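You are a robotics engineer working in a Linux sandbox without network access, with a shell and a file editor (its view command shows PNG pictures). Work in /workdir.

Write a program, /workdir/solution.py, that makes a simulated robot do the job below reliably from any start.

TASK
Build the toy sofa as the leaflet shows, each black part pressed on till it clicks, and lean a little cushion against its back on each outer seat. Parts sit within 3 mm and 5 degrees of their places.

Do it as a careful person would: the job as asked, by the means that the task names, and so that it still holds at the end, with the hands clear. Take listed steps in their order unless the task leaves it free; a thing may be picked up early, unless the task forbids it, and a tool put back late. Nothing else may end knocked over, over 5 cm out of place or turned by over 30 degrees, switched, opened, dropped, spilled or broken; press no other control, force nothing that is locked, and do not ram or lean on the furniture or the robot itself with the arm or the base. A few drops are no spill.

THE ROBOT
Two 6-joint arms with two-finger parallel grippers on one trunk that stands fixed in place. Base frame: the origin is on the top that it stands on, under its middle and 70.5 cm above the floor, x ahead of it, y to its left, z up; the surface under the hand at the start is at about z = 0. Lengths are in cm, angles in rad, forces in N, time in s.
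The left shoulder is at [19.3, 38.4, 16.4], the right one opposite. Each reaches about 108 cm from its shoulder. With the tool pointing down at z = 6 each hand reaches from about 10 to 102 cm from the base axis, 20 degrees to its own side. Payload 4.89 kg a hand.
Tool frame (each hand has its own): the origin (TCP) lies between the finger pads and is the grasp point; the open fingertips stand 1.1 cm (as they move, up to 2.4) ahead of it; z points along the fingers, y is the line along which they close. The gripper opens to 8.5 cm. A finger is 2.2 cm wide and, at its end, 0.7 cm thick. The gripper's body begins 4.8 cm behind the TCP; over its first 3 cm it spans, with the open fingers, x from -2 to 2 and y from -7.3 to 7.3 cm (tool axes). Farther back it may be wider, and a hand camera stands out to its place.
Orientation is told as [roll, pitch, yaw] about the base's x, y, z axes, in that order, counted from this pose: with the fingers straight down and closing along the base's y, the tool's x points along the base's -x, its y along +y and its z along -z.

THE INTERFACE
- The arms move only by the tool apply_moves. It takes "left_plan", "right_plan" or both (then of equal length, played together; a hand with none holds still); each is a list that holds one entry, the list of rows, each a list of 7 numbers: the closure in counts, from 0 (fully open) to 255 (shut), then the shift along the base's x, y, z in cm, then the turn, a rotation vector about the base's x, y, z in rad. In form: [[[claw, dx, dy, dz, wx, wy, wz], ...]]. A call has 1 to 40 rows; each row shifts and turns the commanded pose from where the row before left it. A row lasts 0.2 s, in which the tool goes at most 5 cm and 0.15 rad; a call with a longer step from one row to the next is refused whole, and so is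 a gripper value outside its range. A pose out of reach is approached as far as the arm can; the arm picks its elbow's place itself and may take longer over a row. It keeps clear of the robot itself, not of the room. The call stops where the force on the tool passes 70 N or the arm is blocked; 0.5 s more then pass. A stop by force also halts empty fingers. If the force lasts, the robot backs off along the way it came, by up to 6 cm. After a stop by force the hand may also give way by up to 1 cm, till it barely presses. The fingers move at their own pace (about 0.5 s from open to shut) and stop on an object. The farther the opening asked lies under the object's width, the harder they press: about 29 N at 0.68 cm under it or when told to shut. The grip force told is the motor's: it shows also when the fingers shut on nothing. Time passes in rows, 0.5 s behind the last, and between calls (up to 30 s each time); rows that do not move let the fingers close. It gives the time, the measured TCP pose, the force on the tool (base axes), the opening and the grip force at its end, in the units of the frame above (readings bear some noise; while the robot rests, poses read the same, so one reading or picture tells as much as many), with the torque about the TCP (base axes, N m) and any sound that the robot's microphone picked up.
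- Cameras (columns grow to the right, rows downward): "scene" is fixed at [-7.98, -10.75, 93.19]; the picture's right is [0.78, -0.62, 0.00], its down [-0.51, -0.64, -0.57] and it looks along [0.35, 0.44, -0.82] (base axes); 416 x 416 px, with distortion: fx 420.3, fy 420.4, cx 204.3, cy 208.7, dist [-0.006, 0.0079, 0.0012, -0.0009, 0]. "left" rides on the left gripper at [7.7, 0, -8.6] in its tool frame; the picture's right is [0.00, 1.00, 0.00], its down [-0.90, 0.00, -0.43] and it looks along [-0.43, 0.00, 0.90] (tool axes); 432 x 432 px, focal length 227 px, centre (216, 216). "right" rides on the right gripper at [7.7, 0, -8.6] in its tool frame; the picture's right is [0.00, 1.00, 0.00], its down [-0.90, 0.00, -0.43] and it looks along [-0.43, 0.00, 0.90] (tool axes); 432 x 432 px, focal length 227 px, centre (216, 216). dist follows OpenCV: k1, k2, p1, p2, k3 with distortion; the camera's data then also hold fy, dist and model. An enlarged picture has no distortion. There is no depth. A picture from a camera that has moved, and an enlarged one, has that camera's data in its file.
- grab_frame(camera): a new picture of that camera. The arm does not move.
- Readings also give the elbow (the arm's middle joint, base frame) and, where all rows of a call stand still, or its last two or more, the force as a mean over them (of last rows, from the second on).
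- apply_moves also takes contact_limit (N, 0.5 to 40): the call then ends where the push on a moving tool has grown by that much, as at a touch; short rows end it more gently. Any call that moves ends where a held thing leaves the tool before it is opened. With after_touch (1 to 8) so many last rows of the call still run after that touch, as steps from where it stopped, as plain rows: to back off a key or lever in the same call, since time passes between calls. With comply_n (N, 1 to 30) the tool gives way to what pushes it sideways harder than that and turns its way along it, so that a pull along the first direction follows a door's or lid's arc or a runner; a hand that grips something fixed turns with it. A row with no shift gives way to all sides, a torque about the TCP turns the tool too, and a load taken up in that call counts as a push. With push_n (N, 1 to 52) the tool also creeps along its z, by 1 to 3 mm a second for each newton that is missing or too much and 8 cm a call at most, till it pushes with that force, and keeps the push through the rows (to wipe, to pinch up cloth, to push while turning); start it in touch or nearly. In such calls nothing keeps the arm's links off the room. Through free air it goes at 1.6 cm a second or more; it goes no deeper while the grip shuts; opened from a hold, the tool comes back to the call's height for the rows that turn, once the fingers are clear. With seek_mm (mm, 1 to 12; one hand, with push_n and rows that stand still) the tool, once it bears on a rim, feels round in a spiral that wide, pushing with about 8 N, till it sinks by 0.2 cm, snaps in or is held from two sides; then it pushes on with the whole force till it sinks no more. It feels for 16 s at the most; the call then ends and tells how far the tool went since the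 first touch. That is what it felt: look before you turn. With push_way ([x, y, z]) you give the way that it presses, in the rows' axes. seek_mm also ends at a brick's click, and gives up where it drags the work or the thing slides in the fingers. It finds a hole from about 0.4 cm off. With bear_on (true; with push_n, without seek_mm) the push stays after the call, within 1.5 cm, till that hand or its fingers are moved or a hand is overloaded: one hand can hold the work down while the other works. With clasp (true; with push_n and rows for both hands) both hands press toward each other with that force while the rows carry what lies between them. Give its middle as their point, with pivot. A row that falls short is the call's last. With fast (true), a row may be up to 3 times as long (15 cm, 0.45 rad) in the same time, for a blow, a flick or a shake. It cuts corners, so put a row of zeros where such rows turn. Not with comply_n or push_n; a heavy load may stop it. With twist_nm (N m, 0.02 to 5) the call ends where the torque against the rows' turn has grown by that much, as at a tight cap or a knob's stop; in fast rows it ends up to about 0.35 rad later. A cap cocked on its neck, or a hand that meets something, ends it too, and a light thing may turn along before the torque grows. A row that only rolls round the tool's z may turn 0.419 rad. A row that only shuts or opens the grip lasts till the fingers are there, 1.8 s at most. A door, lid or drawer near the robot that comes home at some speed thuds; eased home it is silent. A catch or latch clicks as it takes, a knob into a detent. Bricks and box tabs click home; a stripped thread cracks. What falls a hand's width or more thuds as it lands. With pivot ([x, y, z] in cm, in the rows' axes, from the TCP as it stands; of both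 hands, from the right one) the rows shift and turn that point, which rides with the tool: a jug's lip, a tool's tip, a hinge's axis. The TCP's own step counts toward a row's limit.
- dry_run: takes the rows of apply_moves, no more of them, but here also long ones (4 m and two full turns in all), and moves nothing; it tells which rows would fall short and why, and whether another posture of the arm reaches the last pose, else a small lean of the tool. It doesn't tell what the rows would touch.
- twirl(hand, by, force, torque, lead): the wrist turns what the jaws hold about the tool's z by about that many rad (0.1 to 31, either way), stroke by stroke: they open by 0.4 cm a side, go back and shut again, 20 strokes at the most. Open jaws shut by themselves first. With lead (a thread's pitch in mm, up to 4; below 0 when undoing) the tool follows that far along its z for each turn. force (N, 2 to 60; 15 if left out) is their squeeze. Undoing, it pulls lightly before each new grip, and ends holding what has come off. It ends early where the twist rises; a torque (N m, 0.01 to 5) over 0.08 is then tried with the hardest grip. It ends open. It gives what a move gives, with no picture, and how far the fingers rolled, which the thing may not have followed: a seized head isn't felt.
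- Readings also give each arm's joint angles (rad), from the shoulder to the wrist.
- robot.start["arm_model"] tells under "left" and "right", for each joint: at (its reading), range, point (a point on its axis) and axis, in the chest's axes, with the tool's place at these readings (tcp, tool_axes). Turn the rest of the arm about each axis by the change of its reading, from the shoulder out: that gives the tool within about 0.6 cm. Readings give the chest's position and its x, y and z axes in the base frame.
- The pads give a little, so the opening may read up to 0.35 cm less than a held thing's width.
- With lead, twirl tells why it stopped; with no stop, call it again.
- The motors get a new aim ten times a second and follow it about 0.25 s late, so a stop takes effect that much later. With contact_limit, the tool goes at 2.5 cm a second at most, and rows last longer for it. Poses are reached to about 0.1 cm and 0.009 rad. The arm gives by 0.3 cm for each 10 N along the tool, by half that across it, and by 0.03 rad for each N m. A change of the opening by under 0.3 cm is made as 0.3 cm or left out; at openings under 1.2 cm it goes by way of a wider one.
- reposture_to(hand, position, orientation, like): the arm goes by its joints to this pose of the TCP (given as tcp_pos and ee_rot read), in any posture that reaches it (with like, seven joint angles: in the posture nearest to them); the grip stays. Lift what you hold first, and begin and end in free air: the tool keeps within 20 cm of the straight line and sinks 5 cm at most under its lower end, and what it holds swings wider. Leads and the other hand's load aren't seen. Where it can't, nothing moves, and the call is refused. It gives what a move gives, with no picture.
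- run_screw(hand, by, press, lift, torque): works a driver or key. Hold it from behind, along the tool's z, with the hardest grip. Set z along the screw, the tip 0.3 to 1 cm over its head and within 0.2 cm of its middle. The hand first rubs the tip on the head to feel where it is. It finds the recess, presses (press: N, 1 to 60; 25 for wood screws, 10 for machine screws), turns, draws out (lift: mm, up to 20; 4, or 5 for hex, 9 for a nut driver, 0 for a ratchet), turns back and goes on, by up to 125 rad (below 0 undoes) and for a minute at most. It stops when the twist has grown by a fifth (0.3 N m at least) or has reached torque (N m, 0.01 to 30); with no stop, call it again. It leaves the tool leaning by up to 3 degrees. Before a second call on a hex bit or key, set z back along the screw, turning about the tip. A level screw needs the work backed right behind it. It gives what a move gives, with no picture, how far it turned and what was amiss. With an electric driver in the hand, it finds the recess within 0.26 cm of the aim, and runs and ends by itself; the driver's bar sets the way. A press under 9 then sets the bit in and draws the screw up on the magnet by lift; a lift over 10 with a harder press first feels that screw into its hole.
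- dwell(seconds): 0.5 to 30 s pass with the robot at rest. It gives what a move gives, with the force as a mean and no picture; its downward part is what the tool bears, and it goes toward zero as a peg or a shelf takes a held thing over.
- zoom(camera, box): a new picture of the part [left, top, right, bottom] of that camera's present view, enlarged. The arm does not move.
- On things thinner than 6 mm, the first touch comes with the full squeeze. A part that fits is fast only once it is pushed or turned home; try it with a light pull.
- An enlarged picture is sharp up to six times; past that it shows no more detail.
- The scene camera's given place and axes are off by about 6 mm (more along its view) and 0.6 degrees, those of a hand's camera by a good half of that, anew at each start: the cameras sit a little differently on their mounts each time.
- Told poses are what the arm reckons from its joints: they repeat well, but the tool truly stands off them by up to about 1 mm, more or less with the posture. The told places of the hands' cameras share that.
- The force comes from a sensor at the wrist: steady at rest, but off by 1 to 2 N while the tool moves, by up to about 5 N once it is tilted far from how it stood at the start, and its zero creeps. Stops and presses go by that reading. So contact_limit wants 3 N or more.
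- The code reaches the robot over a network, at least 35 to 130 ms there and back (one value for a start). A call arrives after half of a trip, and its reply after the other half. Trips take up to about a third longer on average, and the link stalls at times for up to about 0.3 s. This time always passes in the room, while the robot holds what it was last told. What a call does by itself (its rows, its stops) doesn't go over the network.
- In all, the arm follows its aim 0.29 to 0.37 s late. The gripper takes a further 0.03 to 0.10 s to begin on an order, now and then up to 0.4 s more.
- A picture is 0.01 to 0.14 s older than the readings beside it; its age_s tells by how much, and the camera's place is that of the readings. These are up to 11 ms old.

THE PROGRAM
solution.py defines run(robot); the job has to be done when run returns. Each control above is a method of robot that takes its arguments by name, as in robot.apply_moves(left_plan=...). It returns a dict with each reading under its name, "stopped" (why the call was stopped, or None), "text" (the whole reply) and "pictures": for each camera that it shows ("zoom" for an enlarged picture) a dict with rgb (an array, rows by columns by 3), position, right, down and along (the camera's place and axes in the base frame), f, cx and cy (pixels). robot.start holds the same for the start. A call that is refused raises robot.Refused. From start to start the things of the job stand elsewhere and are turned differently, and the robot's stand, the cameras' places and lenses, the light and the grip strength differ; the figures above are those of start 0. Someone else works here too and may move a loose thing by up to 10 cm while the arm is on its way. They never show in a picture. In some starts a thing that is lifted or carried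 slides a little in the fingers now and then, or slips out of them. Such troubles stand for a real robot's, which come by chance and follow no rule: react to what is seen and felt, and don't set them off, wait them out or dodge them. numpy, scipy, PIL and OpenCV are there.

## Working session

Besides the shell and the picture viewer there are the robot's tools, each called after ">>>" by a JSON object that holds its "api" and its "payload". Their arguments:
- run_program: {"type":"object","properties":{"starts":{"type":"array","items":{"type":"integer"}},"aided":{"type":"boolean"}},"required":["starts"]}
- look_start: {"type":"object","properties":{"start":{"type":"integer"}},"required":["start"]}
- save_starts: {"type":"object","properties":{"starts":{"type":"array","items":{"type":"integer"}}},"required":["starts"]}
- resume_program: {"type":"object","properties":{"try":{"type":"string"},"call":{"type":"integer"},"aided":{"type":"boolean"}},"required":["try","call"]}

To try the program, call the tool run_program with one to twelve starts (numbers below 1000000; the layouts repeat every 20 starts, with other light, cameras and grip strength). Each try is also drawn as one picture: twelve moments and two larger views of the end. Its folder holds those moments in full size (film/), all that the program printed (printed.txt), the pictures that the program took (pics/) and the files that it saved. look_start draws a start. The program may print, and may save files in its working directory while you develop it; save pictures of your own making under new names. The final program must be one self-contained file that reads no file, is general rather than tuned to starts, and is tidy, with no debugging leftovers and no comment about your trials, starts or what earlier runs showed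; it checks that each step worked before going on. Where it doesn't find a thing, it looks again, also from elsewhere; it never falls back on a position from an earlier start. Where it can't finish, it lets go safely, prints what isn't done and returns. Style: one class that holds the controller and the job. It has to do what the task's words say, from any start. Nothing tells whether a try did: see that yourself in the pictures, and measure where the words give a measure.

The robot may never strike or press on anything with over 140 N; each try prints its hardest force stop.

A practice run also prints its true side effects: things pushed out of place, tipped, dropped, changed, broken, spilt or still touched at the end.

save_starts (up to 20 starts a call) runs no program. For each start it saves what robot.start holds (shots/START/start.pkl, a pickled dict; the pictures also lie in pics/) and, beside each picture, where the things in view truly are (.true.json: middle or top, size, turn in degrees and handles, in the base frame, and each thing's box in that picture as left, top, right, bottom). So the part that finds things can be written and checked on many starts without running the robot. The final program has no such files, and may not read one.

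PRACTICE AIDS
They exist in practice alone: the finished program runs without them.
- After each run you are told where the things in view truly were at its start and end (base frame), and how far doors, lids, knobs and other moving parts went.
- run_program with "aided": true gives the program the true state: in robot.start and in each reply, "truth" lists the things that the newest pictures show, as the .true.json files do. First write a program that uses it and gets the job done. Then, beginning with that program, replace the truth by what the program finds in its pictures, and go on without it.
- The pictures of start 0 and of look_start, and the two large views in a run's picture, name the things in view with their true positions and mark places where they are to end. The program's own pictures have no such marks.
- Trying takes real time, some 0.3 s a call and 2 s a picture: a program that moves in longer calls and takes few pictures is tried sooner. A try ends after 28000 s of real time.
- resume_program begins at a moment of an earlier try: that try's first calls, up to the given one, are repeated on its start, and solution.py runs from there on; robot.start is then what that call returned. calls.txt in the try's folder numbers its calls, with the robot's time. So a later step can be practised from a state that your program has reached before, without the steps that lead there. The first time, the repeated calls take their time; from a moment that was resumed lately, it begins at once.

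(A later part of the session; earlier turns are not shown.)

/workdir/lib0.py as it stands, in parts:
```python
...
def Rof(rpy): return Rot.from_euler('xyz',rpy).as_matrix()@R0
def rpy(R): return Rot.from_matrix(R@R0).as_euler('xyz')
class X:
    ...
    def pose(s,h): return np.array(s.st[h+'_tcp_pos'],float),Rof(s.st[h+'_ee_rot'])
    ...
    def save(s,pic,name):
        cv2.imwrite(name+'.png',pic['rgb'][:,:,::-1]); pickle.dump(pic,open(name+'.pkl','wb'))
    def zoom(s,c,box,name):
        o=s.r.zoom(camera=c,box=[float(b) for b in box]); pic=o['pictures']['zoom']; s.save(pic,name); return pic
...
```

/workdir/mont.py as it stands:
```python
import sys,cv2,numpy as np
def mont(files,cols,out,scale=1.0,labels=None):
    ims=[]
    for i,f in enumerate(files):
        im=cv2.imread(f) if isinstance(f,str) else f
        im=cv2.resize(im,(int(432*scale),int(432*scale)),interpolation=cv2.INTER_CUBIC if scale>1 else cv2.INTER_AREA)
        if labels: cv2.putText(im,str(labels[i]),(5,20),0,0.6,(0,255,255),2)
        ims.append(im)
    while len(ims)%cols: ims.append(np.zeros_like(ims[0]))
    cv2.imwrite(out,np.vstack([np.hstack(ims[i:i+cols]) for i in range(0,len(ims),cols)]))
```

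View /workdir/v/a.png

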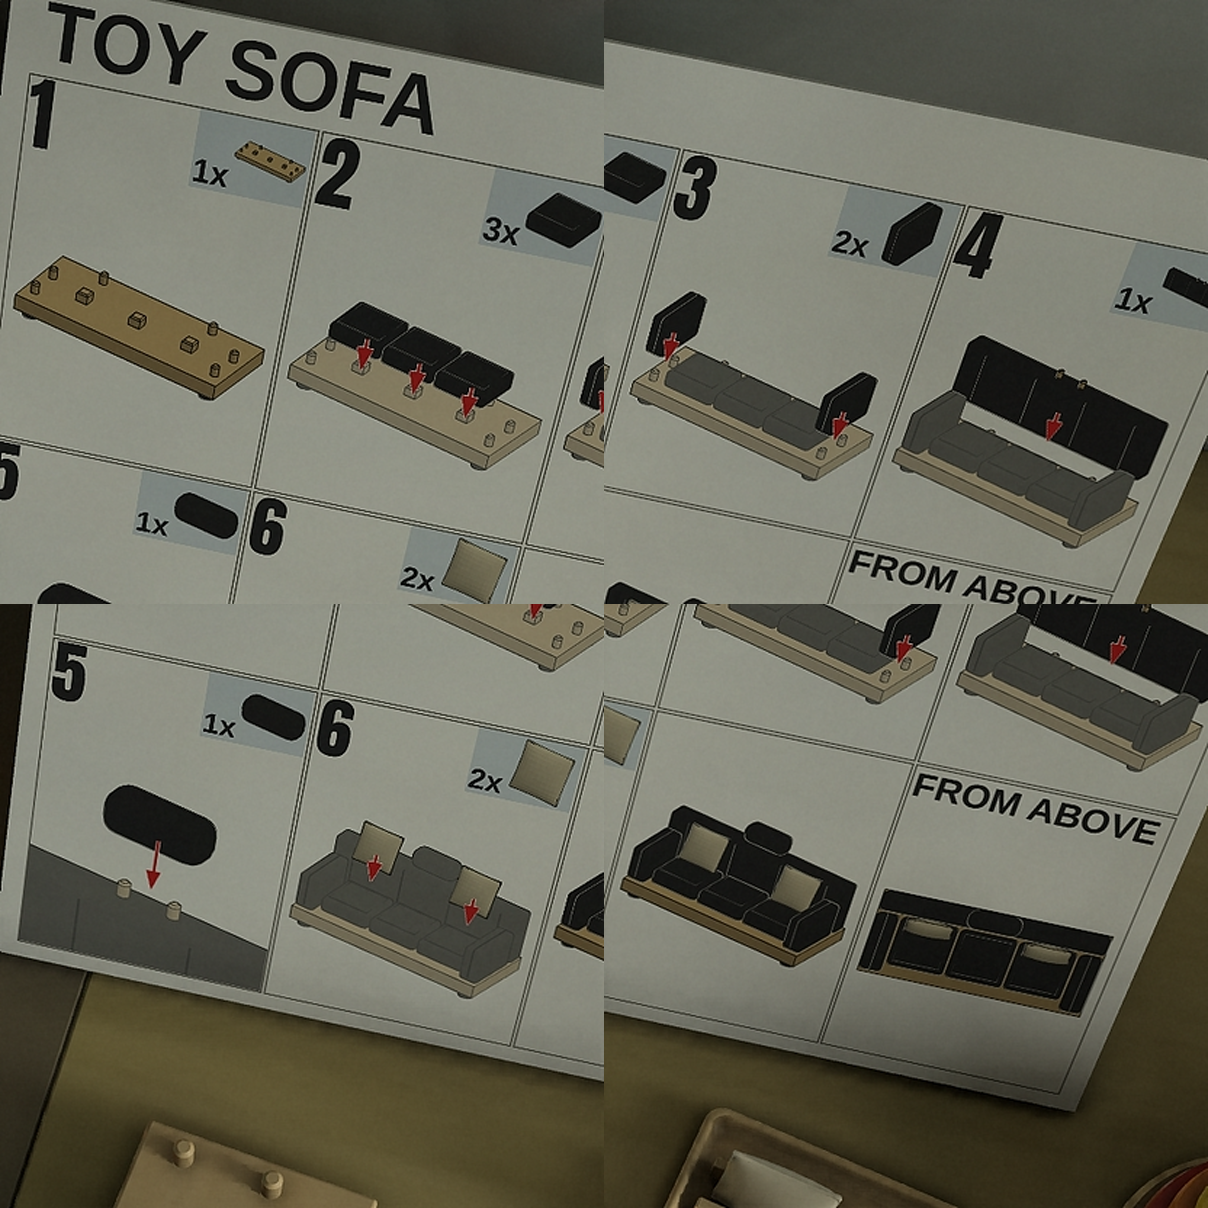

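View /workdir/v/b.png

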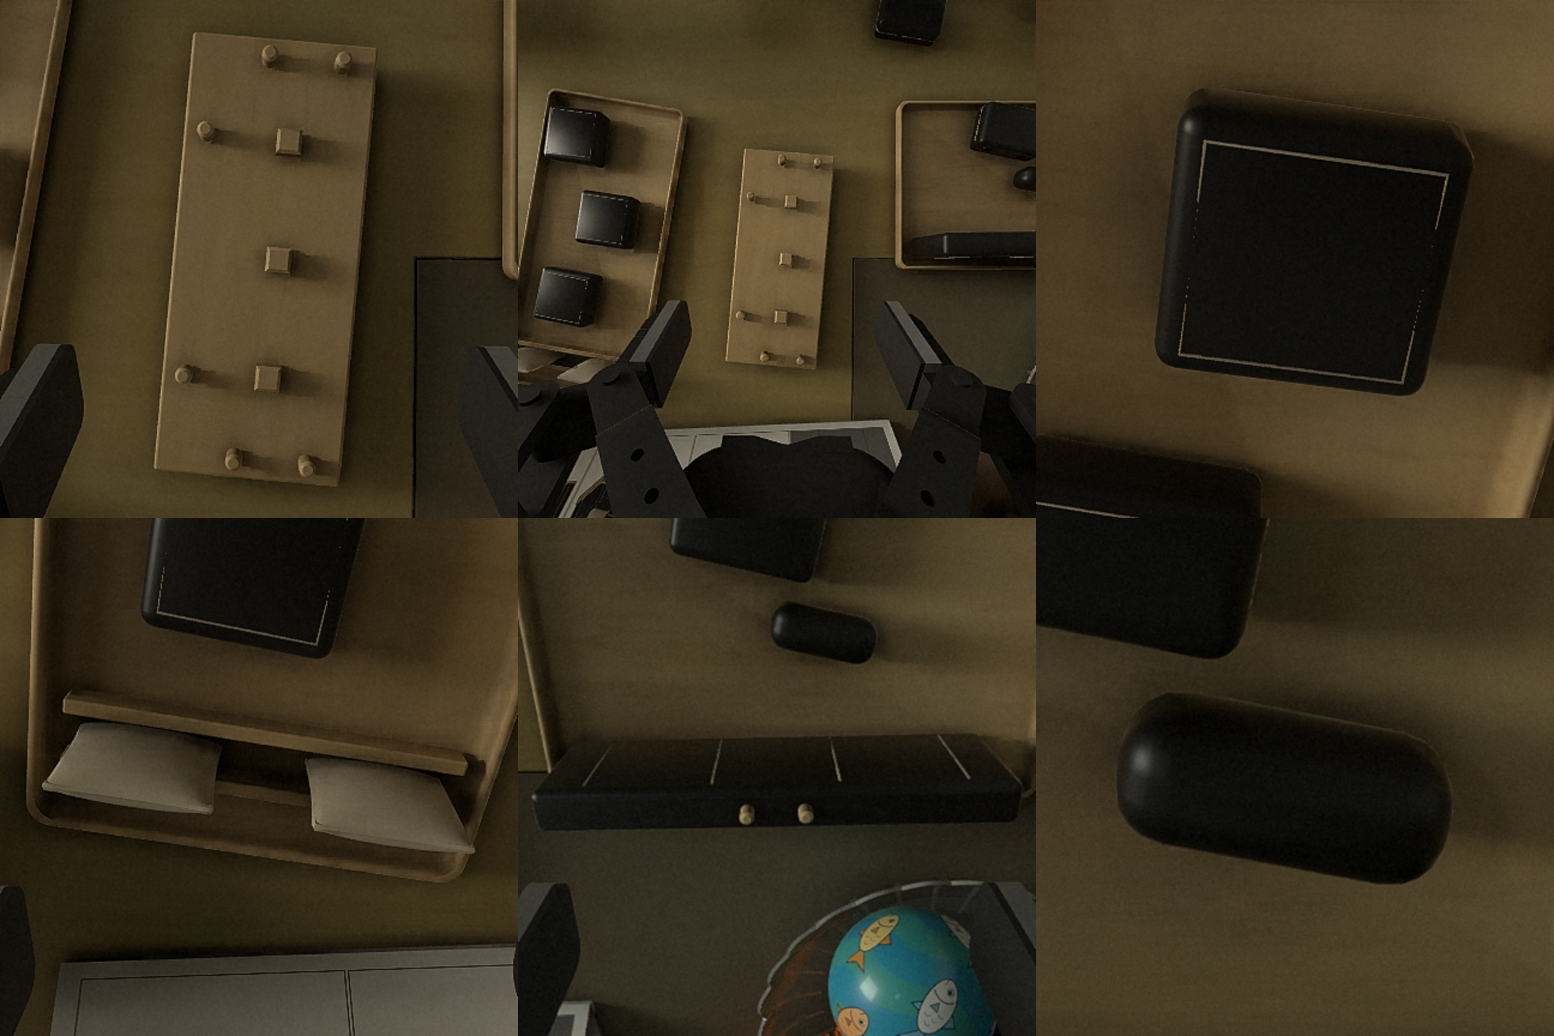

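```bash
cd /workdir; cat > util.py <<'E'
import numpy as np, cv2, pickle
def load(f): return pickle.load(open(f,'rb'))
def proj(p,X):
    d=X-p['position']; z=d@p['along']
    return np.stack([p['f']*(d@p['right'])/z+p['cx'],p['f']*(d@p['down'])/z+p['cy']],-1)
def ortho(p,c,yaw,z,w,h,res):
    a=np.radians(yaw); ex=np.array([np.cos(a),np.sin(a),0]); ey=np.array([-np.sin(a),np.cos(a),0])
    u,v=np.meshgrid(np.arange(-w,w,res),np.arange(h,-h,-res))
    X=np.array([c[0],c[1],z])+u[...,None]*ex+v[...,None]*ey
    m=proj(p,X).astype(np.float32)
    return cv2.remap(p['rgb'][:,:,::-1].copy(),m[...,0],m[...,1],cv2.INTER_CUBIC)
def gam(im,g=0.6): return (255*(im/255.)**g).astype(np.uint8)
E
python3 -c "
from util import *
d='runs/002_start18/'
for n in ['frame','frame_full','leaf1','seat']:
    p=load(d+n+'.pkl'); print({k:v for k,v in p.items() if k!='rgb'},p['rgb'].shape)
p=load(d+'frame.pkl')
ims=[]
for z in (2.6,3.5):
    im=gam(ortho(p,[36.4,5.5],175,z,12.5,6,0.02))
    for i in range(-12,13): cv2.line(im,(int((i+12.5)*50),0),(int((i+12.5)*50),600),(255,255,0) if i==0 else (90,60,30),1)
    for i in range(-5,6): cv2.line(im,(0,300-50*i),(1250,300-50*i),(255,255,0) if i==0 else (90,60,30),1)
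    ims.append(im)
cv2.imwrite('v/a.png',np.vstack(ims))
"
```

```text
{'position': array([36.23,  5.64, 30.02]), 'right': array([-0.0039,  1.    , -0.003 ]), 'down': array([1.    , 0.0039, 0.0021]), 'along': array([ 0.0022, -0.003 , -1.    ]), 'f': 465.2, 'cx': 216.0, 'cy': 216.0, 'age_s': 0.047} (432, 432, 3)
{'position': array([36.24,  5.62, 30.02]), 'right': array([-0.0029,  1.    , -0.0021]), 'down': array([1.    , 0.0029, 0.0024]), 'along': array([ 0.0024, -0.0021, -1.    ]), 'f': 226.6, 'cx': 216.0, 'cy': 216.0, 'age_s': 0.047} (432, 432, 3)
{'position': array([  3.24,  -0.59, 102.24]), 'right': array([ 0.2793, -0.9602,  0.    ]), 'down': array([-0.9093, -0.2645, -0.3213]), 'along': array([ 0.3085,  0.0898, -0.947 ]), 'f': 1928.6, 'cx': 19.8, 'cy': 870.6, 'age_s': 0.052} (416, 416, 3)
{'position': array([ 22.95, -12.82,  21.8 ]), 'right': array([-0.0013,  1.    ,  0.0046]), 'down': array([ 9.038e-01, -8.000e-04,  4.281e-01]), 'along': array([ 0.4281,  0.0047, -0.9038]), 'f': 950.3, 'cx': 216.0, 'cy': 216.0, 'age_s': 0.027} (432, 432, 3)
```

View /workdir/v/a.png

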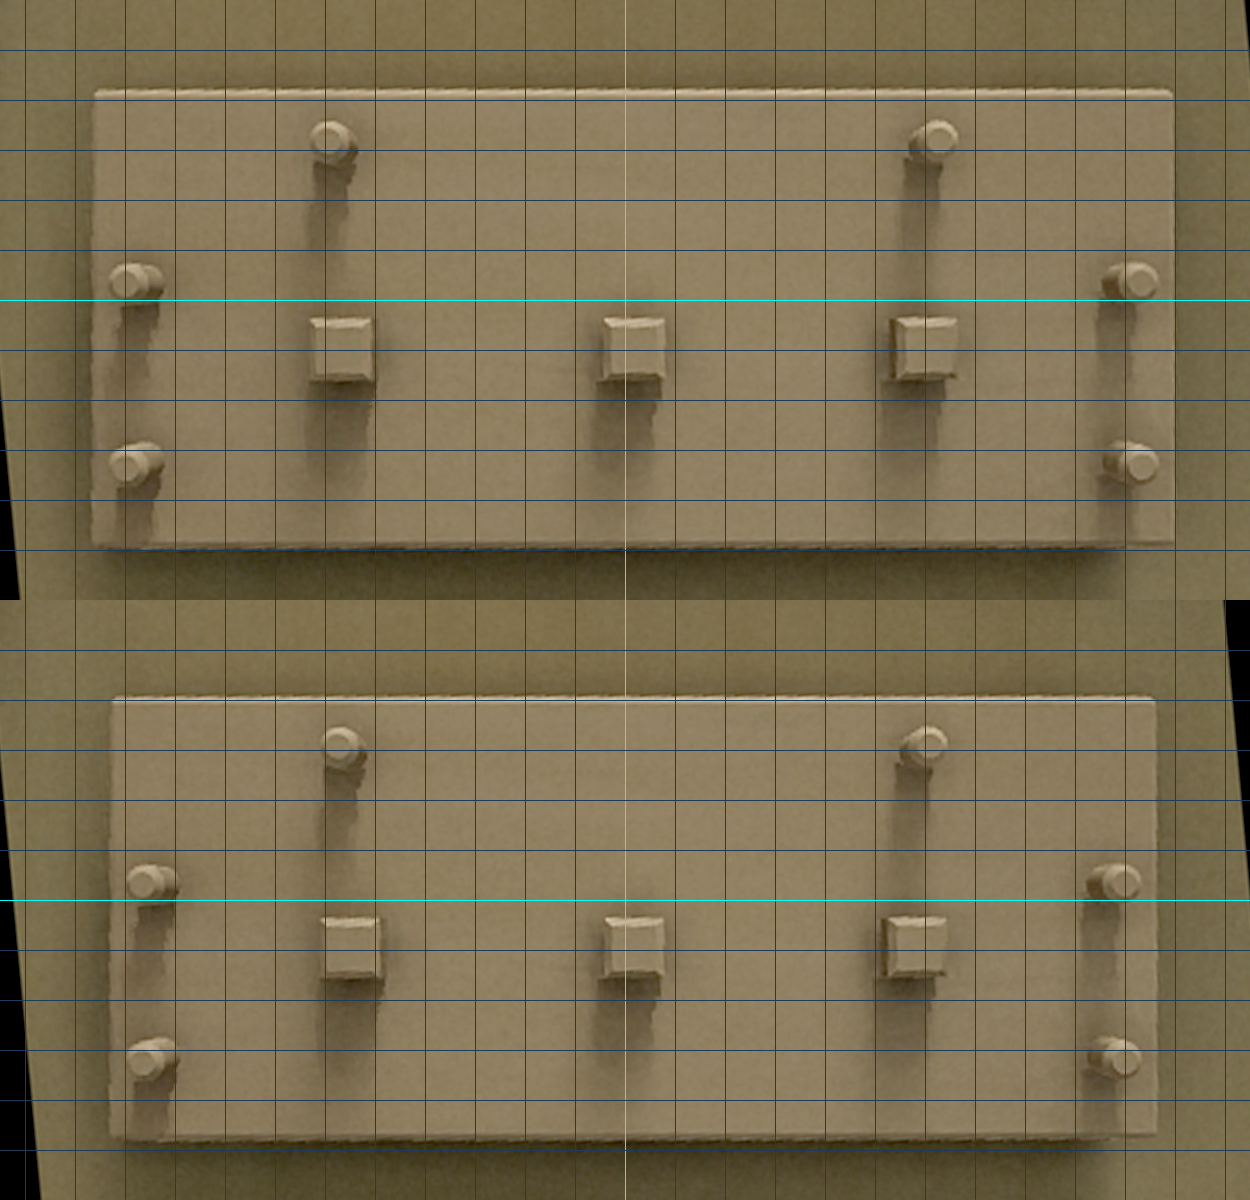

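```bash
cd /workdir; cat >> lib0.py <<'E'
def ik(h,p,R):
    p=np.array(p,float)
    if h=='left':
        M=np.diag([1,-1,1.]); p=M@p; R=M@R@M
    B=np.array([6,-42,16.4]); zt=R[:,2]; d=p-24.2*zt-B; rho=np.hypot(d[0],d[1])
    if rho<13.5: return None
    q0=np.arctan2(d[1],d[0])-np.arcsin(13.4/rho); u=np.array([np.cos(q0),np.sin(q0),0]); n=np.array([-u[1],u[0],0])
    a=np.cross(zt,n); a/=np.linalg.norm(a); q5=np.arccos(zt@n); w=d-10*a; r=w@u; z=w[2]
    c=(r*r+z*z-42.5**2-39.2**2)/(2*42.5*39.2)
    if abs(c)>1: return None
    q3=np.arccos(c); q1=np.arctan2(r,z)-np.arctan2(39.2*np.sin(q3),42.5+39.2*c)
    q4=q1+q3-np.arctan2(-a[2],a@u); q6=np.arctan2(R[:,0]@np.cross(zt,-a),R[:,0]@-a)
    return np.array([q0,q1,0,q3,q4,q5,q6])
def turn(s,h,p,R,claw=None,**kw):
    p0,Ra=s.pose(h); p=np.array(p,float)
    q0=np.array(s.st[h+'_joint angles']); q1=ik(h,p,R)
    ya,yb=rpy(Ra)[2],rpy(R)[2]
    sg=1 if h=='right' else -1
    want=sg*((q1[0]-q0[0])-(q1[6]-q0[6]))
    dy=(yb-ya+np.pi)%(2*np.pi)-np.pi; dy+=2*np.pi*np.round((want-dy)/(2*np.pi))
    A=rpy(Ra); D=rpy(R)-A; D[2]=dy
    n=int(max(1,np.ceil(np.linalg.norm(p-p0)/4.5),np.ceil(np.linalg.norm(D)/.13)))
    if claw is not None: s.claw[h]=claw
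    rows=[[s.claw[h],*map(float,(p-p0)/n),*map(float,Rot.from_matrix(Rof(A+D*(i+1)/n)@Rof(A+D*i/n).T).as_rotvec())] for i in range(n)]+[[s.claw[h],0,0,0,0,0,0]]*3
    for i in range(0,len(rows),40):
        o=s.r.apply_moves(**{h+'_plan':[rows[i:i+40]]},**kw); s.st.update(o)
    print('turn',h,np.round(p,2),np.round(rpy(R),3),'->',s.st[h+'_tcp_pos'],s.st[h+'_ee_rot'],o['stopped'],'dq',np.abs(q1-s.st[h+'_joint angles']).max().round(3))
    return o
X.turn=turn
def view(s,h,pt,dist,yaw,pitch,name,half):
    R=Rof([0,pitch,np.radians(yaw)]); al=R@np.array([-.4305,0,.9026])
    p=np.array(pt)-al*dist-R@np.array([7.7,0,-8.6])
    s.turn(h,p,R)
    k=half/dist*226.6
    o=s.r.zoom(camera=h,box=[216-k,216-k,216+k,216+k]); pic=o['pictures']['zoom']; s.st.update(o)
    pic['tcp']=s.pose(h); pic['hand']=h; s.save(pic,name); return pic
X.view=view
E
cat lib0.py > solution.py; cat >> solution.py <<'E'
def run(robot):
    x=X(robot)
    x.turn('left',[40,45,35],Rof([0,0,0]))
    x.turn('right',[40,-10,32],Rof([0,0,0]))
    print(robot.dry_run(right_plan=[[[0,0,100,-20,0,0,0],[0,0,-100,0,0,0,0],[0,-35,10,0,0,0,0]]]))
    F=[36.4,5.5,2]
    i=0
    for yaw,pitch in [(0,.44),(0,0),(90,0),(90,.44),(170,0),(-80,0)]:
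        x.view('right',F,27,yaw,pitch,f'f{i}',13); i+=1
    for yaw in (-80,0,90,170):
        x.view('right',[29,5.5,2],21,yaw,0,f'f{i}',6); i+=1
    i=0
    x.turn('right',[25,10,25],Rof([0,0,1.57]))
    for yaw,pitch in [(170,-.3),(90,-.3),(0,-.3),(-60,-.3)]:
        x.view('right',[22.8,29.5,1.6],27,yaw,pitch,f'a{i}',4.8); i+=1
    for yaw,pitch in [(-60,-.2),(0,-.2),(80,-.2),(170,-.2)]:
        x.view('right',[10.1,19.3,1.1],25,yaw,pitch,f'a{i}',4.8); i+=1
E
```

```text
(no output)
```

>>> {"api": "run_program", "payload": {"starts": [18], "aided": true}}

```text
start 18: the program ran to its end; ended at 61 s after 40 calls; force stops 0; side effects: curtain is still touched; picture: runs/003_start18/film.png
truly, at the start (base frame, cm): toy sofa frame middle [36.4, 5.5, 1.8], turned 175.0 degrees; toy cushion middle [47.9, -13.0, 2.8], turned -99.0 degrees; toy cushion middle [46.8, -20.3, 2.8], turned -99.0 degrees; toy sofa seat middle [23.5, -16.2, 1.5], turned 83.0 degrees; toy sofa seat middle [32.4, -12.8, 1.5], turned -98.0 degrees; toy sofa seat middle [40.5, -17.0, 1.5], turned -101.0 degrees; toy sofa arm middle [22.8, 29.5, 1.6], turned 171.0 degrees; toy sofa arm middle [10.1, 19.3, 1.1], turned -10.0 degrees; toy sofa back middle [34.8, 30.7, 4.2], turned 91.0 degrees; toy head roll middle [28.0, 32.9, 1.7], turned 78.0 degrees; toy sofa leaflet middle [64.7, -2.9, 13.3], turned -87.0 degrees; green and orange spiky ball middle [57.9, 36.9, 5.9], turned 11.0 degrees; teal fish ball middle [47.8, 38.4, 5.2], turned -90.0 degrees; grey plush raccoon middle [72.0, 32.6, 9.0]; pink and blue spiky ball middle [53.6, 46.9, 5.9], turned 13.0 degrees; clear scalloped dish middle [53.1, 40.8, 1.5], turned -90.0 degrees
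truly, at the end (base frame, cm): toy sofa frame middle [36.4, 5.5, 1.8], turned 175.0 degrees; toy cushion middle [47.9, -13.0, 2.8], turned -99.0 degrees; toy cushion middle [46.8, -20.3, 2.8], turned -99.0 degrees; toy sofa seat middle [23.5, -16.2, 1.5], turned 83.0 degrees; toy sofa seat middle [40.5, -17.0, 1.5], turned -101.0 degrees; toy sofa arm middle [22.8, 29.5, 1.6], turned 171.0 degrees; toy sofa arm middle [10.1, 19.3, 1.1], turned -10.0 degrees; toy sofa back middle [34.8, 30.7, 4.2], turned 91.0 degrees; toy head roll middle [28.0, 32.9, 1.7], turned 78.0 degrees; tray of sofa arms middle [28.3, 31.6, 0.7], turned -90.0 degrees; top grey drawer middle [7.4, 28.6, -13.8], slid to 0.0 (shut 0.0, open 29.6); teal fish ball middle [47.8, 38.4, 5.2], turned -90.0 degrees; pink and blue spiky ball middle [53.6, 46.9, 5.9], turned 13.0 degrees; green and orange spiky ball middle [57.9, 36.9, 5.9], turned 11.0 degrees; clear scalloped dish middle [53.1, 40.8, 1.5], turned -90.0 degrees; red plush dog middle [71.7, 50.6, 10.3]
truly, parts that move: top grey drawer slides from 0 (shut) to 296 (open) mm: 0 at the start, 0 to 0 on the way, 0 at the end
13.3], 'size': [42.0, 19.3, 26.5], 'yaw': -87.0, 'tilt': 0, 'foot_top_z': [0.0, 26.5]}, {'name': 'green and orange spiky ball', 'centre': [57.9, 36.9, 5.9], 'size': [10.9, 10.9, 10.9], 'yaw': 11.0, 'tilt': 20, 'foot_top_z': [-1.5, 13.2]}, {'name': 'yellow stacking ring', 'centre': [50.0, -32.5, 6.1], 'size': [8.4, 8.4, 1.8], 'yaw': -90.0, 'tilt': 0, 'foot_top_z': [5.2, 7.0]}], 'pictures': {}}
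turn right [39.57  5.5  17.94] [0.   0.44 0.  ] -> [39.6, 5.57, 17.97] [0.003, 0.443, 0.005] None dq 0.006
turn right [32.48  5.5  17.77] [0. 0. 0.] -> [32.45, 5.5, 17.82] [-0.003, -0.002, -0.004] None dq 0.006
turn right [36.4   1.58 17.77] [0.    0.    1.571] -> [36.35, 1.55, 17.73] [0.004, -0.002, 1.569] None dq 0.004
turn right [36.4   8.67 17.94] [-0.     0.44   1.571] -> [36.42, 8.7, 17.98] [-0.003, 0.445, 1.574] None dq 0.006
turn right [40.26  4.82 17.77] [0.    0.    2.967] -> [40.24, 4.85, 17.72] [0.002, -0.002, 2.971] None dq 0.003
turn right [35.72  9.36 17.77] [ 0.     0.    -1.396] -> [35.84, 9.3, 17.75] [-0.003, -0.003, -1.396] None dq 0.006
turn right [28.77  6.82 12.35] [ 0.     0.    -1.396] -> [28.75, 6.82, 12.34] [0.004, -0.002, -1.396] None dq 0.005
turn right [27.66  5.5  12.35] [0. 0. 0.] -> [27.63, 5.47, 12.31] [0.002, 0.0, -0.004] None dq 0.004
turn right [29.    4.16 12.35] [0.    0.    1.571] -> [29.07, 4.18, 12.32] [-0.002, 0.0, 1.573] None dq 0.002
turn right [30.32  5.27 12.35] [0.    0.    2.967] -> [30.3, 5.27, 12.3] [0.002, 0.002, 2.965] None dq 0.004
turn right [25. 10. 25.] [0.   0.   1.57] -> [24.99, 9.98, 24.96] [-0.002, -0.001, 1.574] None dq 0.003
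turn right [31.08 28.04 15.51] [ 0.    -0.3    2.967] -> [31.05, 28.08, 15.47] [0.0, -0.295, 2.96] None dq 0.009
turn right [22.8  21.09 15.51] [ 0.    -0.3    1.571] -> [22.81, 21.02, 15.56] [0.0, -0.306, 1.576] None dq 0.007
turn right [14.39 29.5  15.51] [ 0.  -0.3  0. ] -> [22.6, 21.18, 15.55] [0.0, -0.306, 1.538] None dq 1.82
turn right [18.6  36.78 15.51] [-0.    -0.3   -1.047] -> [22.62, 21.18, 15.54] [0.0, -0.306, 1.538] None dq 2.842
turn right [ 7.21 24.3  14.18] [-0.    -0.2   -1.047] -> [22.62, 21.18, 15.55] [0.0, -0.306, 1.538] None dq 2.918
turn right [ 4.32 19.3  14.18] [ 0.  -0.2  0. ] -> [22.62, 21.18, 15.55] [0.0, -0.306, 1.538] None dq 1.919
turn right [ 9.1  13.61 14.18] [ 0.    -0.2    1.396] -> [9.06, 13.65, 14.16] [-0.002, -0.201, 1.395] None dq 0.002
turn right [15.79 18.3  14.18] [ 0.    -0.2    2.967] -> [14.12, 17.16, 14.15] [0.0, -0.196, 2.562] None dq 0.429
```

```bash
cd /workdir; d=runs/003_start18; sed -n 3p $d/printed.txt | cut -c1-1300; python3 -c "
from mont import *
from util import gam
d='$d/'
mont([gam(cv2.imread(d+n+'.png')) for n in 'a0 a1 a6 a7 f1 f2 f7 f8'.split()],4,'v/a.png',1)
"
```

```text
{'stopped': None, 'text': 'right hand would fall short: row 1, 2, 3 (row 1: the arm would meet the other arm; short by 57.2 cm and 0.0 rad; no clear posture reaches the last pose from here; it does with the tool turned by [-0.524, 0.0, 0.0] rad about the base axes)', 'right hand would fall short': 'row 1, 2, 3 (row 1: the arm would meet the other arm; short by 57.2 cm and 0.0 rad; no clear posture reaches the last pose from here; it does with the tool turned by [-0.524, 0.0, 0.0] rad about the base axes)', 'truth': [{'name': 'toy sofa frame', 'centre': [36.4, 5.5, 1.8], 'size': [22.2, 9.4, 3.5], 'yaw': 175.0, 'tilt': 0, 'foot_top_z': [0.0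, 3.5]}, {'name': 'toy cushion', 'centre': [47.9, -13.0, 2.8], 'size': [4.6, 4.6, 1.5], 'yaw': -99.0, 'tilt': 90, 'foot_top_z': [0.5, 5.1]}, {'name': 'toy cushion', 'centre': [46.8, -20.3, 2.8], 'size': [4.6, 4.6, 1.5], 'yaw': -99.0, 'tilt': 90, 'foot_top_z': [0.5, 5.1]}, {'name': 'toy sofa seat', 'centre': [23.5, -16.2, 1.5], 'size': [5.6, 5.6, 2.0], 'yaw': 83.0, 'tilt': 0, 'foot_top_z': [0.5, 2.5]}, {'name': 'toy sofa seat', 'centre': [32.4, -12.8, 1.5], 'size': [5.6, 5.6, 2.0], 'yaw': -98.0, 'tilt': 0, 'foot_top_z': [0.5, 2.5]}, {'name': 'toy sofa seat', 'centre': [40.5, -17.0, 1.5], 'size': [5.6, 5.6, 2.0], 'yaw': -101.0, 'tilt': 0, 'foot_top
```

View /workdir/v/a.png

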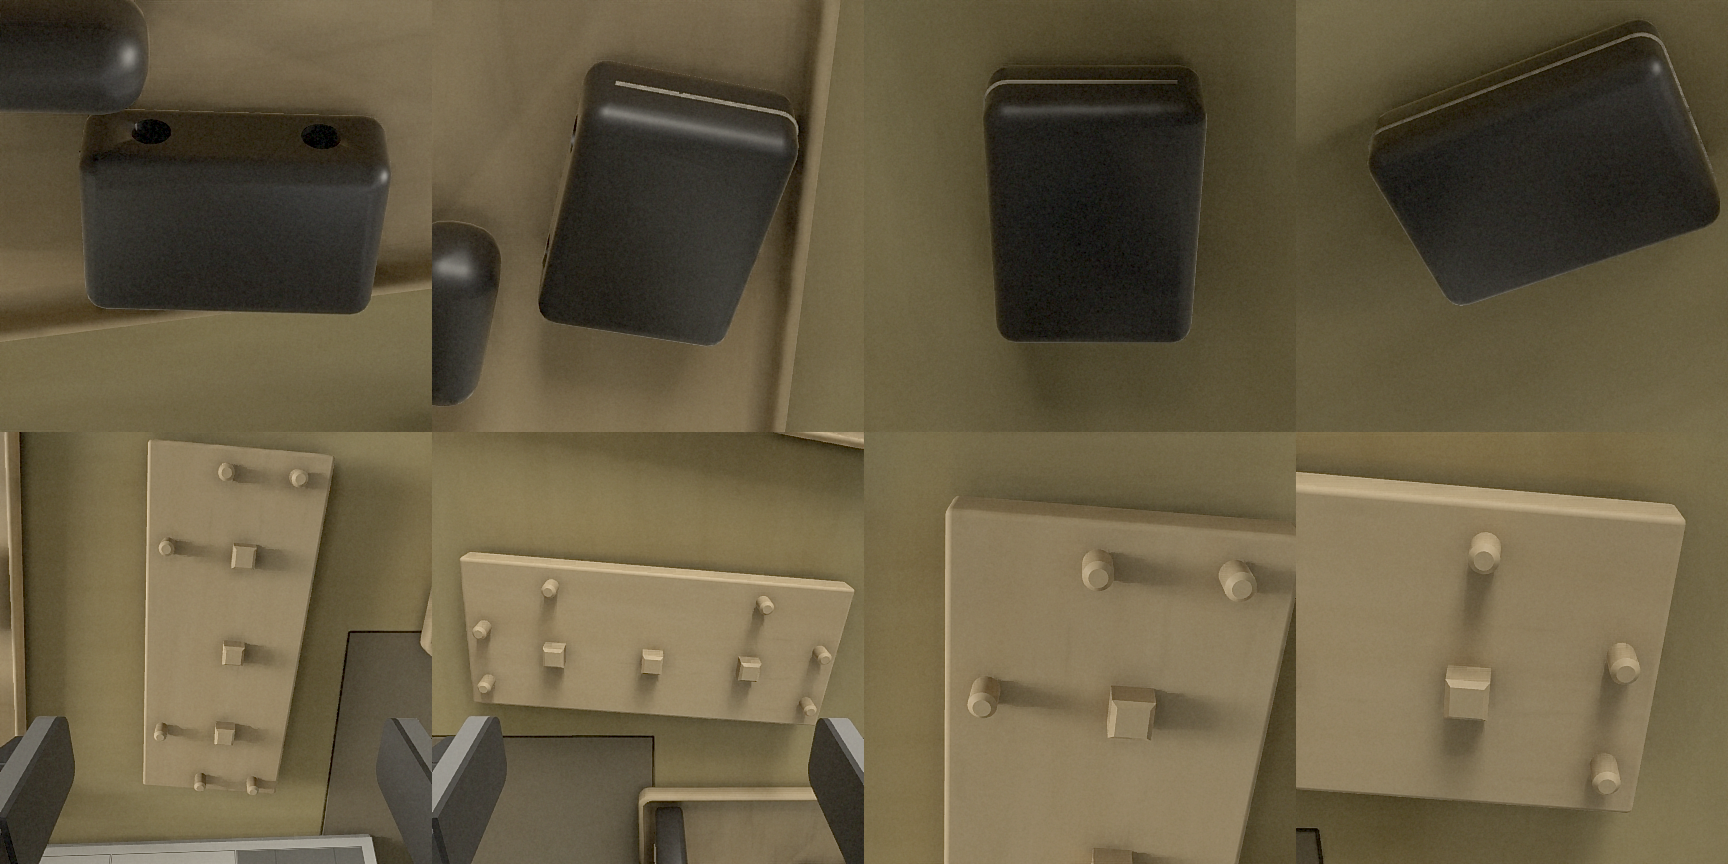

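View /workdir/runs/003_start18/film.png

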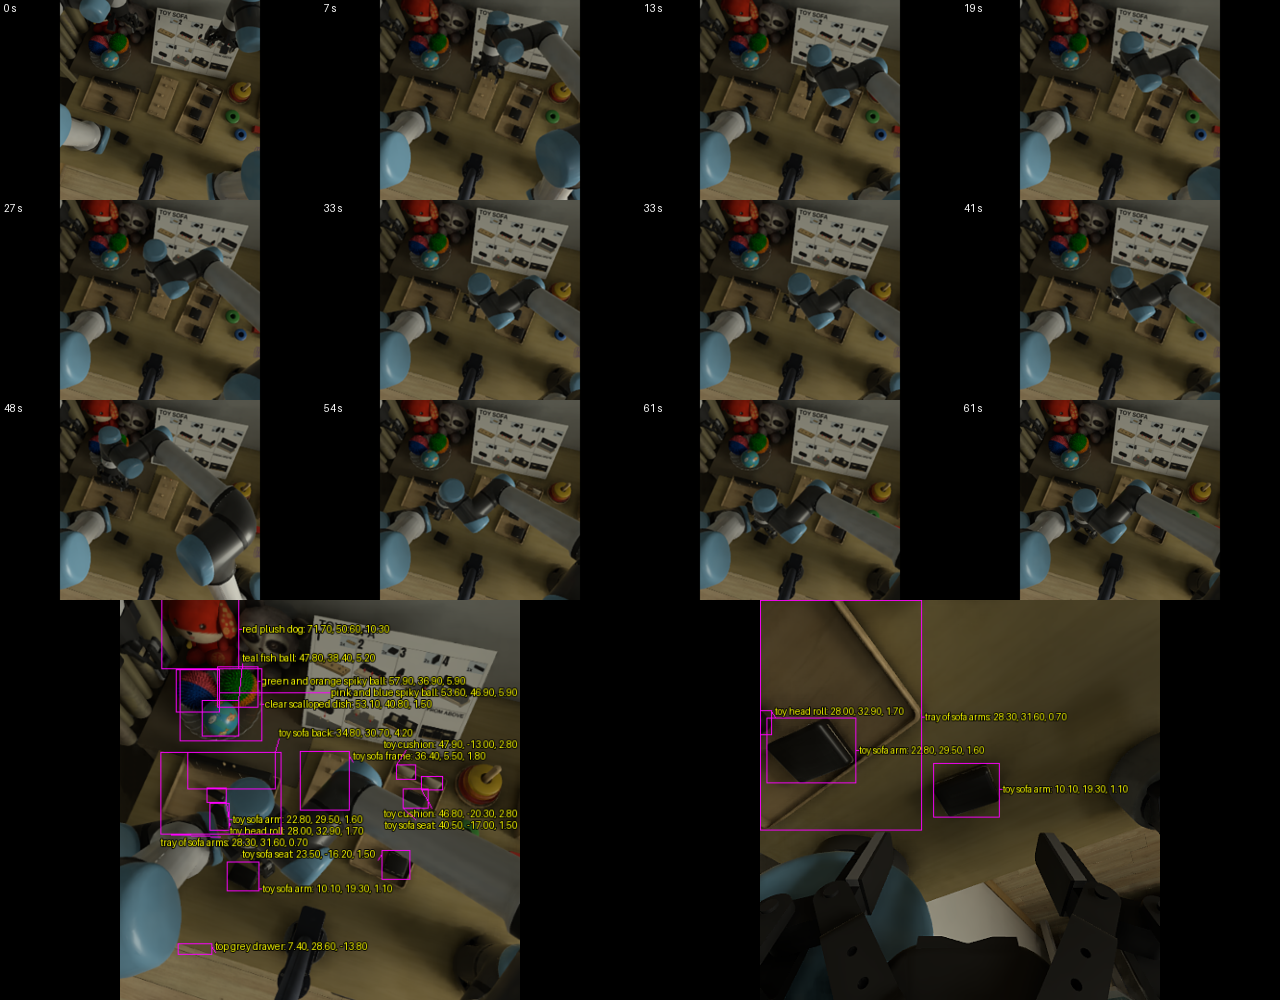

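```bash
cd /workdir; cat > meas.py <<'E'
import numpy as np, cv2
from util import *
from scipy.spatial.transform import Rotation as Rot
from scipy.optimize import least_squares
from scipy.ndimage import map_coordinates
def cam(p,he):
    tp,Rt=p['tcp']; Rc=np.stack([p['right'],p['down'],p['along']],1)
    return p['position']+Rt@he[:3], Rt@Rot.from_rotvec(he[3:]).as_matrix()@Rt.T@Rc
def pr(p,he,X):
    C,R=cam(p,he); d=(X-C)@R
    return d[:,:2]/d[:,2:]*p['f']+[p['cx']-.5,p['cy']-.5]
def sq(c,hx,hy,z,n,sides=range(4)):
    P=[];T=[]
    t=(np.arange(n)+.5)/n*2-1; t*=.85 if n<8 else .97
    for k in sides:
        nx,ny=[(1,0),(0,1),(-1,0),(0,-1)][k]
        P.append(np.stack([c[0]+nx*hx+abs(ny)*t*hx,c[1]+ny*hy+abs(nx)*t*hy,z+0*t],1)); T.append(np.tile([-ny,nx,0],(n,1)))
    return P,T
def model(g,C):
    P=[];T=[]
    vis=[k for k,(nx,ny) in enumerate([(1,0),(0,1),(-1,0),(0,-1)]) if nx*C[0]+ny*C[1]>(11.1 if nx else 4.7)+3]
    hid=[k for k,(nx,ny) in enumerate([(1,0),(0,1),(-1,0),(0,-1)]) if nx*C[0]+ny*C[1]<(11.1 if nx else 4.7)]
    a,b=sq((0,0),11.1-g['bv'],4.7-g['bv'],-g['bv'],24,hid);P+=a;T+=b
    a,b=sq((0,0),11.1-g['bv'],4.7-g['bv'],-g['th'],24,vis);P+=a;T+=b
    for x in(-1,0,1):
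        a,b=sq((x*g['sx'],g['sy']),g['w2'],g['w2'],g['sh'],5);P+=a;T+=b
    an=np.arange(12)*np.pi/6
    for s in(-1,1):
        for c,h in(((s*g['ax'],g['ay']+g['ad']),g['rh']),((s*g['ax'],g['ay']-g['ad']),g['rh']),((s*g['bx'],g['by']),g['bh'])):
            P.append(np.stack([c[0]+g['r2']*np.cos(an),c[1]+g['r2']*np.sin(an),h+0*an],1));T.append(np.stack([-np.sin(an),np.cos(an),0*an],1))
    return np.vstack(P),np.vstack(T).astype(float)
def search(p,uv,n,L):
    if 'L' not in p: p['L']=np.log(cv2.GaussianBlur(p['rgb'].astype(np.float32),(0,0),.6)+8)
    s=np.arange(-L-1,L+1.01,.5); t=np.stack([-n[:,1],n[:,0]],1); pf=0
    for k in(-1,0,1):
        q=(uv[:,None]+s[None,:,None]*n[:,None]+k*t[:,None]).astype(np.float32)
        pf=pf+cv2.remap(p['L'],q[...,0],q[...,1],cv2.INTER_LINEAR,borderMode=cv2.BORDER_REPLICATE)/3
    g=np.linalg.norm(pf[:,2:]-pf[:,:-2],axis=2); s=s[1:-1]
    pk=(g[:,1:-1]>=g[:,2:])&(g[:,1:-1]>g[:,:-2]); sc=g[:,1:-1]*pk*np.exp(-.5*(s[1:-1]/(L*.6))**2)
    i=sc.argmax(1)+1; r=np.arange(len(i)); a,b,c=g[r,i-1],g[r,i],g[r,i+1]
    off=s[i]+.5*np.clip(.5*(a-c)/(a-2*b+c-1e-9),-1,1)
    ok=(sc.max(1)>.03)&(uv>3).all(1)&(uv<428).all(1)
    return off,ok*np.minimum(b/.1,1)
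if __name__=='__main__':
    ps=[load(f'runs/003_start18/f{i}.pkl') for i in range(10)]
    g=dict(bv=.03,th=1.2,sx=5.8,sy=-1.2,w2=.5,sh=1.0,ax=10,ay=-1.35,ad=1.8,rh=1.2,bh=1.2,bx=5.9,by=3.55,r2=.25)
    keys=list(g); x=np.r_[36.4,5.5,2.0,np.radians(175),np.zeros(6),[g[k] for k in keys]]
    def world(x,p,C=None):
        g=dict(zip(keys,x[10:])); R=Rot.from_euler('z',x[3]).as_matrix()
        if C is None: C=(p['position']-x[:3])@R
        P,T=model(g,C); return P@R.T+x[:3],T@R.T,C
    for it,(Lc,free) in enumerate([(.6,10),(.5,10),(.3,10),(.2,10),(.2,99),(.15,99),(.12,99),(.1,99),(.08,99),(.08,99),(.06,99)]):
        obs=[]
        for p in ps:
            P,T,C=world(x,p); uv=pr(p,x[4:10],P); t=pr(p,x[4:10],P+.01*T)-uv; t/=np.linalg.norm(t,axis=1)[:,None]; n=np.stack([t[:,1],-t[:,0]],1)
            k=p['f']/24; off,w=search(p,uv,n,max(2,Lc*k)); obs.append((p,C,uv+off[:,None]*n,n,w/k))
        def res(y):
            xx=x.copy(); xx[:len(y)]=y
            return np.concatenate([((pr(p,xx[4:10],world(xx,p,C)[0])-q)*n).sum(1)*w for p,C,q,n,w in obs]+[[(xx[2]-2)*.1]])
        r=least_squares(res,x[:free],loss='cauchy',f_scale=Lc/4,max_nfev=15); x[:len(r.x)]=r.x
        print(it,np.median(np.abs(r.fun[r.fun!=0])).round(4),x[:3].round(3),np.degrees(x[3]).round(2),x[4:7].round(3),np.degrees(x[7:10]).round(2))
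    print(dict(zip(keys,x[10:].round(3).tolist())))
    ims=[]
    for i in(1,2,7,8):
        p=ps[i]; im=gam(cv2.resize(p['rgb'][:,:,::-1],None,fx=1.5,fy=1.5,interpolation=cv2.INTER_CUBIC))
        for u in pr(p,x[4:10],world(x,p)[0]): cv2.circle(im,tuple(np.round((u+.5)*1.5-.5).astype(int).tolist()),0,(0,0,255),-1)
        ims.append(im)
    cv2.imwrite('v/a.png',np.hstack(ims[1:3]))
E
python3 meas.py
```

```text
0 0.0886 [36.358  5.538  2.156] 175.27 [-0.019 -0.039 -0.196] [0.57 0.12 0.06]
1 0.0662 [36.344  5.545  2.174] 175.3 [-0.054 -0.107 -0.24 ] [0.53 0.2  0.02]
2 0.0446 [36.342  5.541  2.228] 175.17 [-0.064 -0.155 -0.3  ] [0.38 0.26 0.14]
3 0.0328 [36.343  5.543  2.247] 175.13 [-0.083 -0.166 -0.32 ] [0.35 0.32 0.18]
4 0.0184 [36.357  5.57   2.236] 175.16 [ 0.01  -0.172 -0.408] [0.36 0.22 0.12]
5 0.0159 [36.357  5.57   2.236] 175.15 [ 0.022 -0.168 -0.402] [0.37 0.19 0.12]
6 0.0145 [36.359  5.571  2.232] 175.16 [ 0.032 -0.164 -0.389] [0.38 0.17 0.11]
7 0.0142 [36.36   5.571  2.233] 175.16 [ 0.028 -0.162 -0.391] [0.39 0.17 0.1 ]
8 0.0138 [36.361  5.571  2.235] 175.17 [ 0.031 -0.161 -0.395] [0.39 0.17 0.09]
9 0.014 [36.361  5.571  2.236] 175.17 [ 0.031 -0.165 -0.399] [0.39 0.17 0.09]
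10 0.0137 [36.362  5.571  2.241] 175.18 [ 0.031 -0.165 -0.407] [0.39 0.18 0.09]
{'bv': -0.008, 'th': 1.313, 'sx': 5.815, 'sy': -0.946, 'w2': 0.608, 'sh': 0.942, 'ax': 10.071, 'ay': -1.146, 'ad': 1.815, 'rh': 1.149, 'bh': 1.232, 'bx': 6.01, 'by': 3.57, 'r2': 0.302}
```

View /workdir/v/a.png

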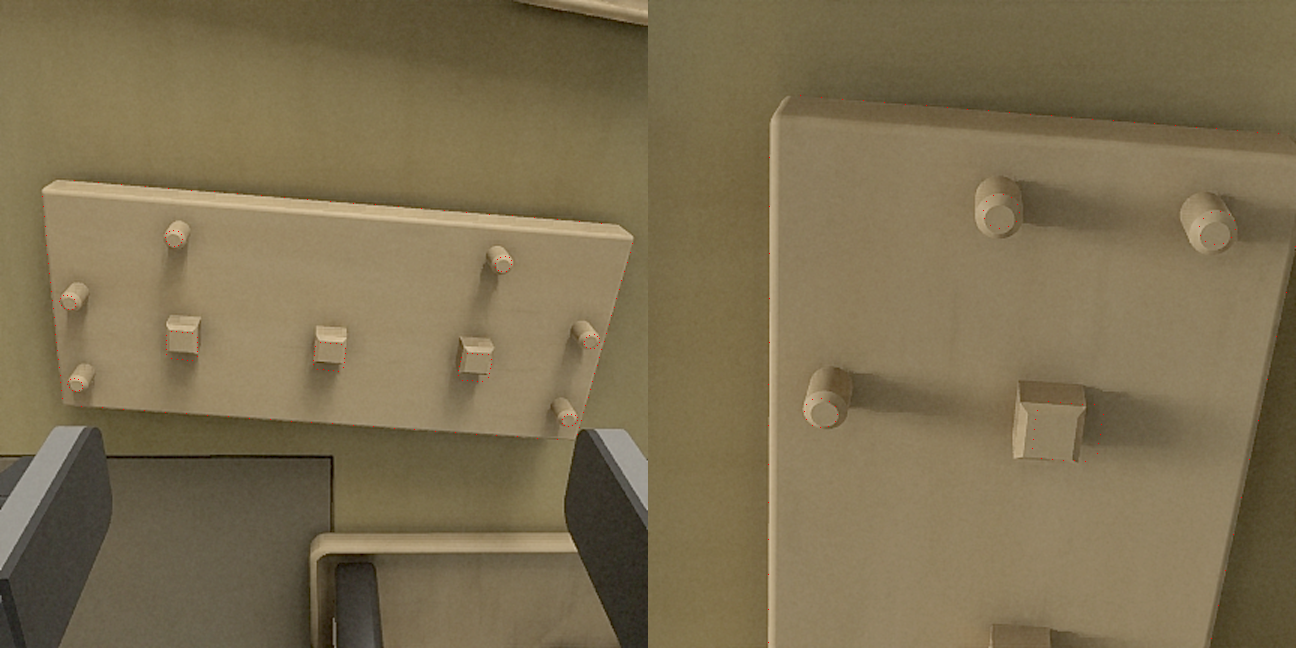

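```bash
cd /workdir; sed -i 's/g=dict(bv=.03.*/g=dict(bv=.03,th=1.3,sx=5.8,sy=-1.0,w2=.5,sh=1.15,ax=10,ay=-1.15,ad=1.8,rh=1.3,bh=1.3,bx=6.0,by=3.6,r2=.25)/; s/x=np.r_\[36.4,5.5,2.0,np.radians(175),np.zeros(6)/x=np.r_[36.36,5.57,2.2,np.radians(175.17),.03,-.165,-.36,np.radians([.39,.17,.09])/; s/\[(.6,10),(.5,10),(.3,10),(.2,10),(.2,99),(.15,99),/[(.12,99),(.12,99),/; s/(xx\[2\]-2)/(xx[2]-2.2)/' meas.py; python3 meas.py | tail -2; python3 - <<'E'
from meas import *
ps=[load(f'runs/003_start18/f{i}.pkl') for i in range(10)]
he=np.r_[.03,-.165,-.36,np.radians([.39,.17,.09])]
R=Rot.from_euler('z',175.17,degrees=True).as_matrix()
rows=[]
for (cx,cy,z) in [(5.8,-1.1,3.3),(10,.7,3.5),(6,3.6,3.5)]:
  ims=[]
  for p in ps[6:]:
    u,v=np.meshgrid(np.arange(-1.5,1.5,.01),np.arange(1.5,-1.5,-.01))
    X=np.stack([u+cx,v+cy,0*u],-1).reshape(-1,3)@R.T+[36.36,5.57,z]
    m=pr(p,he,X).reshape(300,300,2).astype(np.float32)
    im=gam(cv2.remap(p['rgb'][:,:,::-1].copy(),m[...,0],m[...,1],cv2.INTER_CUBIC))
    for k in (100,150,200): im[k,::4]=(255,0,0); im[::4,k]=(255,0,0)
    ims.append(im)
  rows.append(np.hstack(ims))
cv2.imwrite('v/a.png',np.vstack(rows))
E
```

```text
6 0.0092 [36.361  5.573  2.238] 175.22 [ 0.023 -0.179 -0.385] [0.37 0.17 0.05]
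{'bv': -0.005, 'th': 1.3, 'sx': 5.81, 'sy': -1.056, 'w2': 0.467, 'sh': 1.138, 'ax': 9.957, 'ay': -1.117, 'ad': 1.804, 'rh': 1.238, 'bh': 1.244, 'bx': 6.003, 'by': 3.49, 'r2': 0.246}
```

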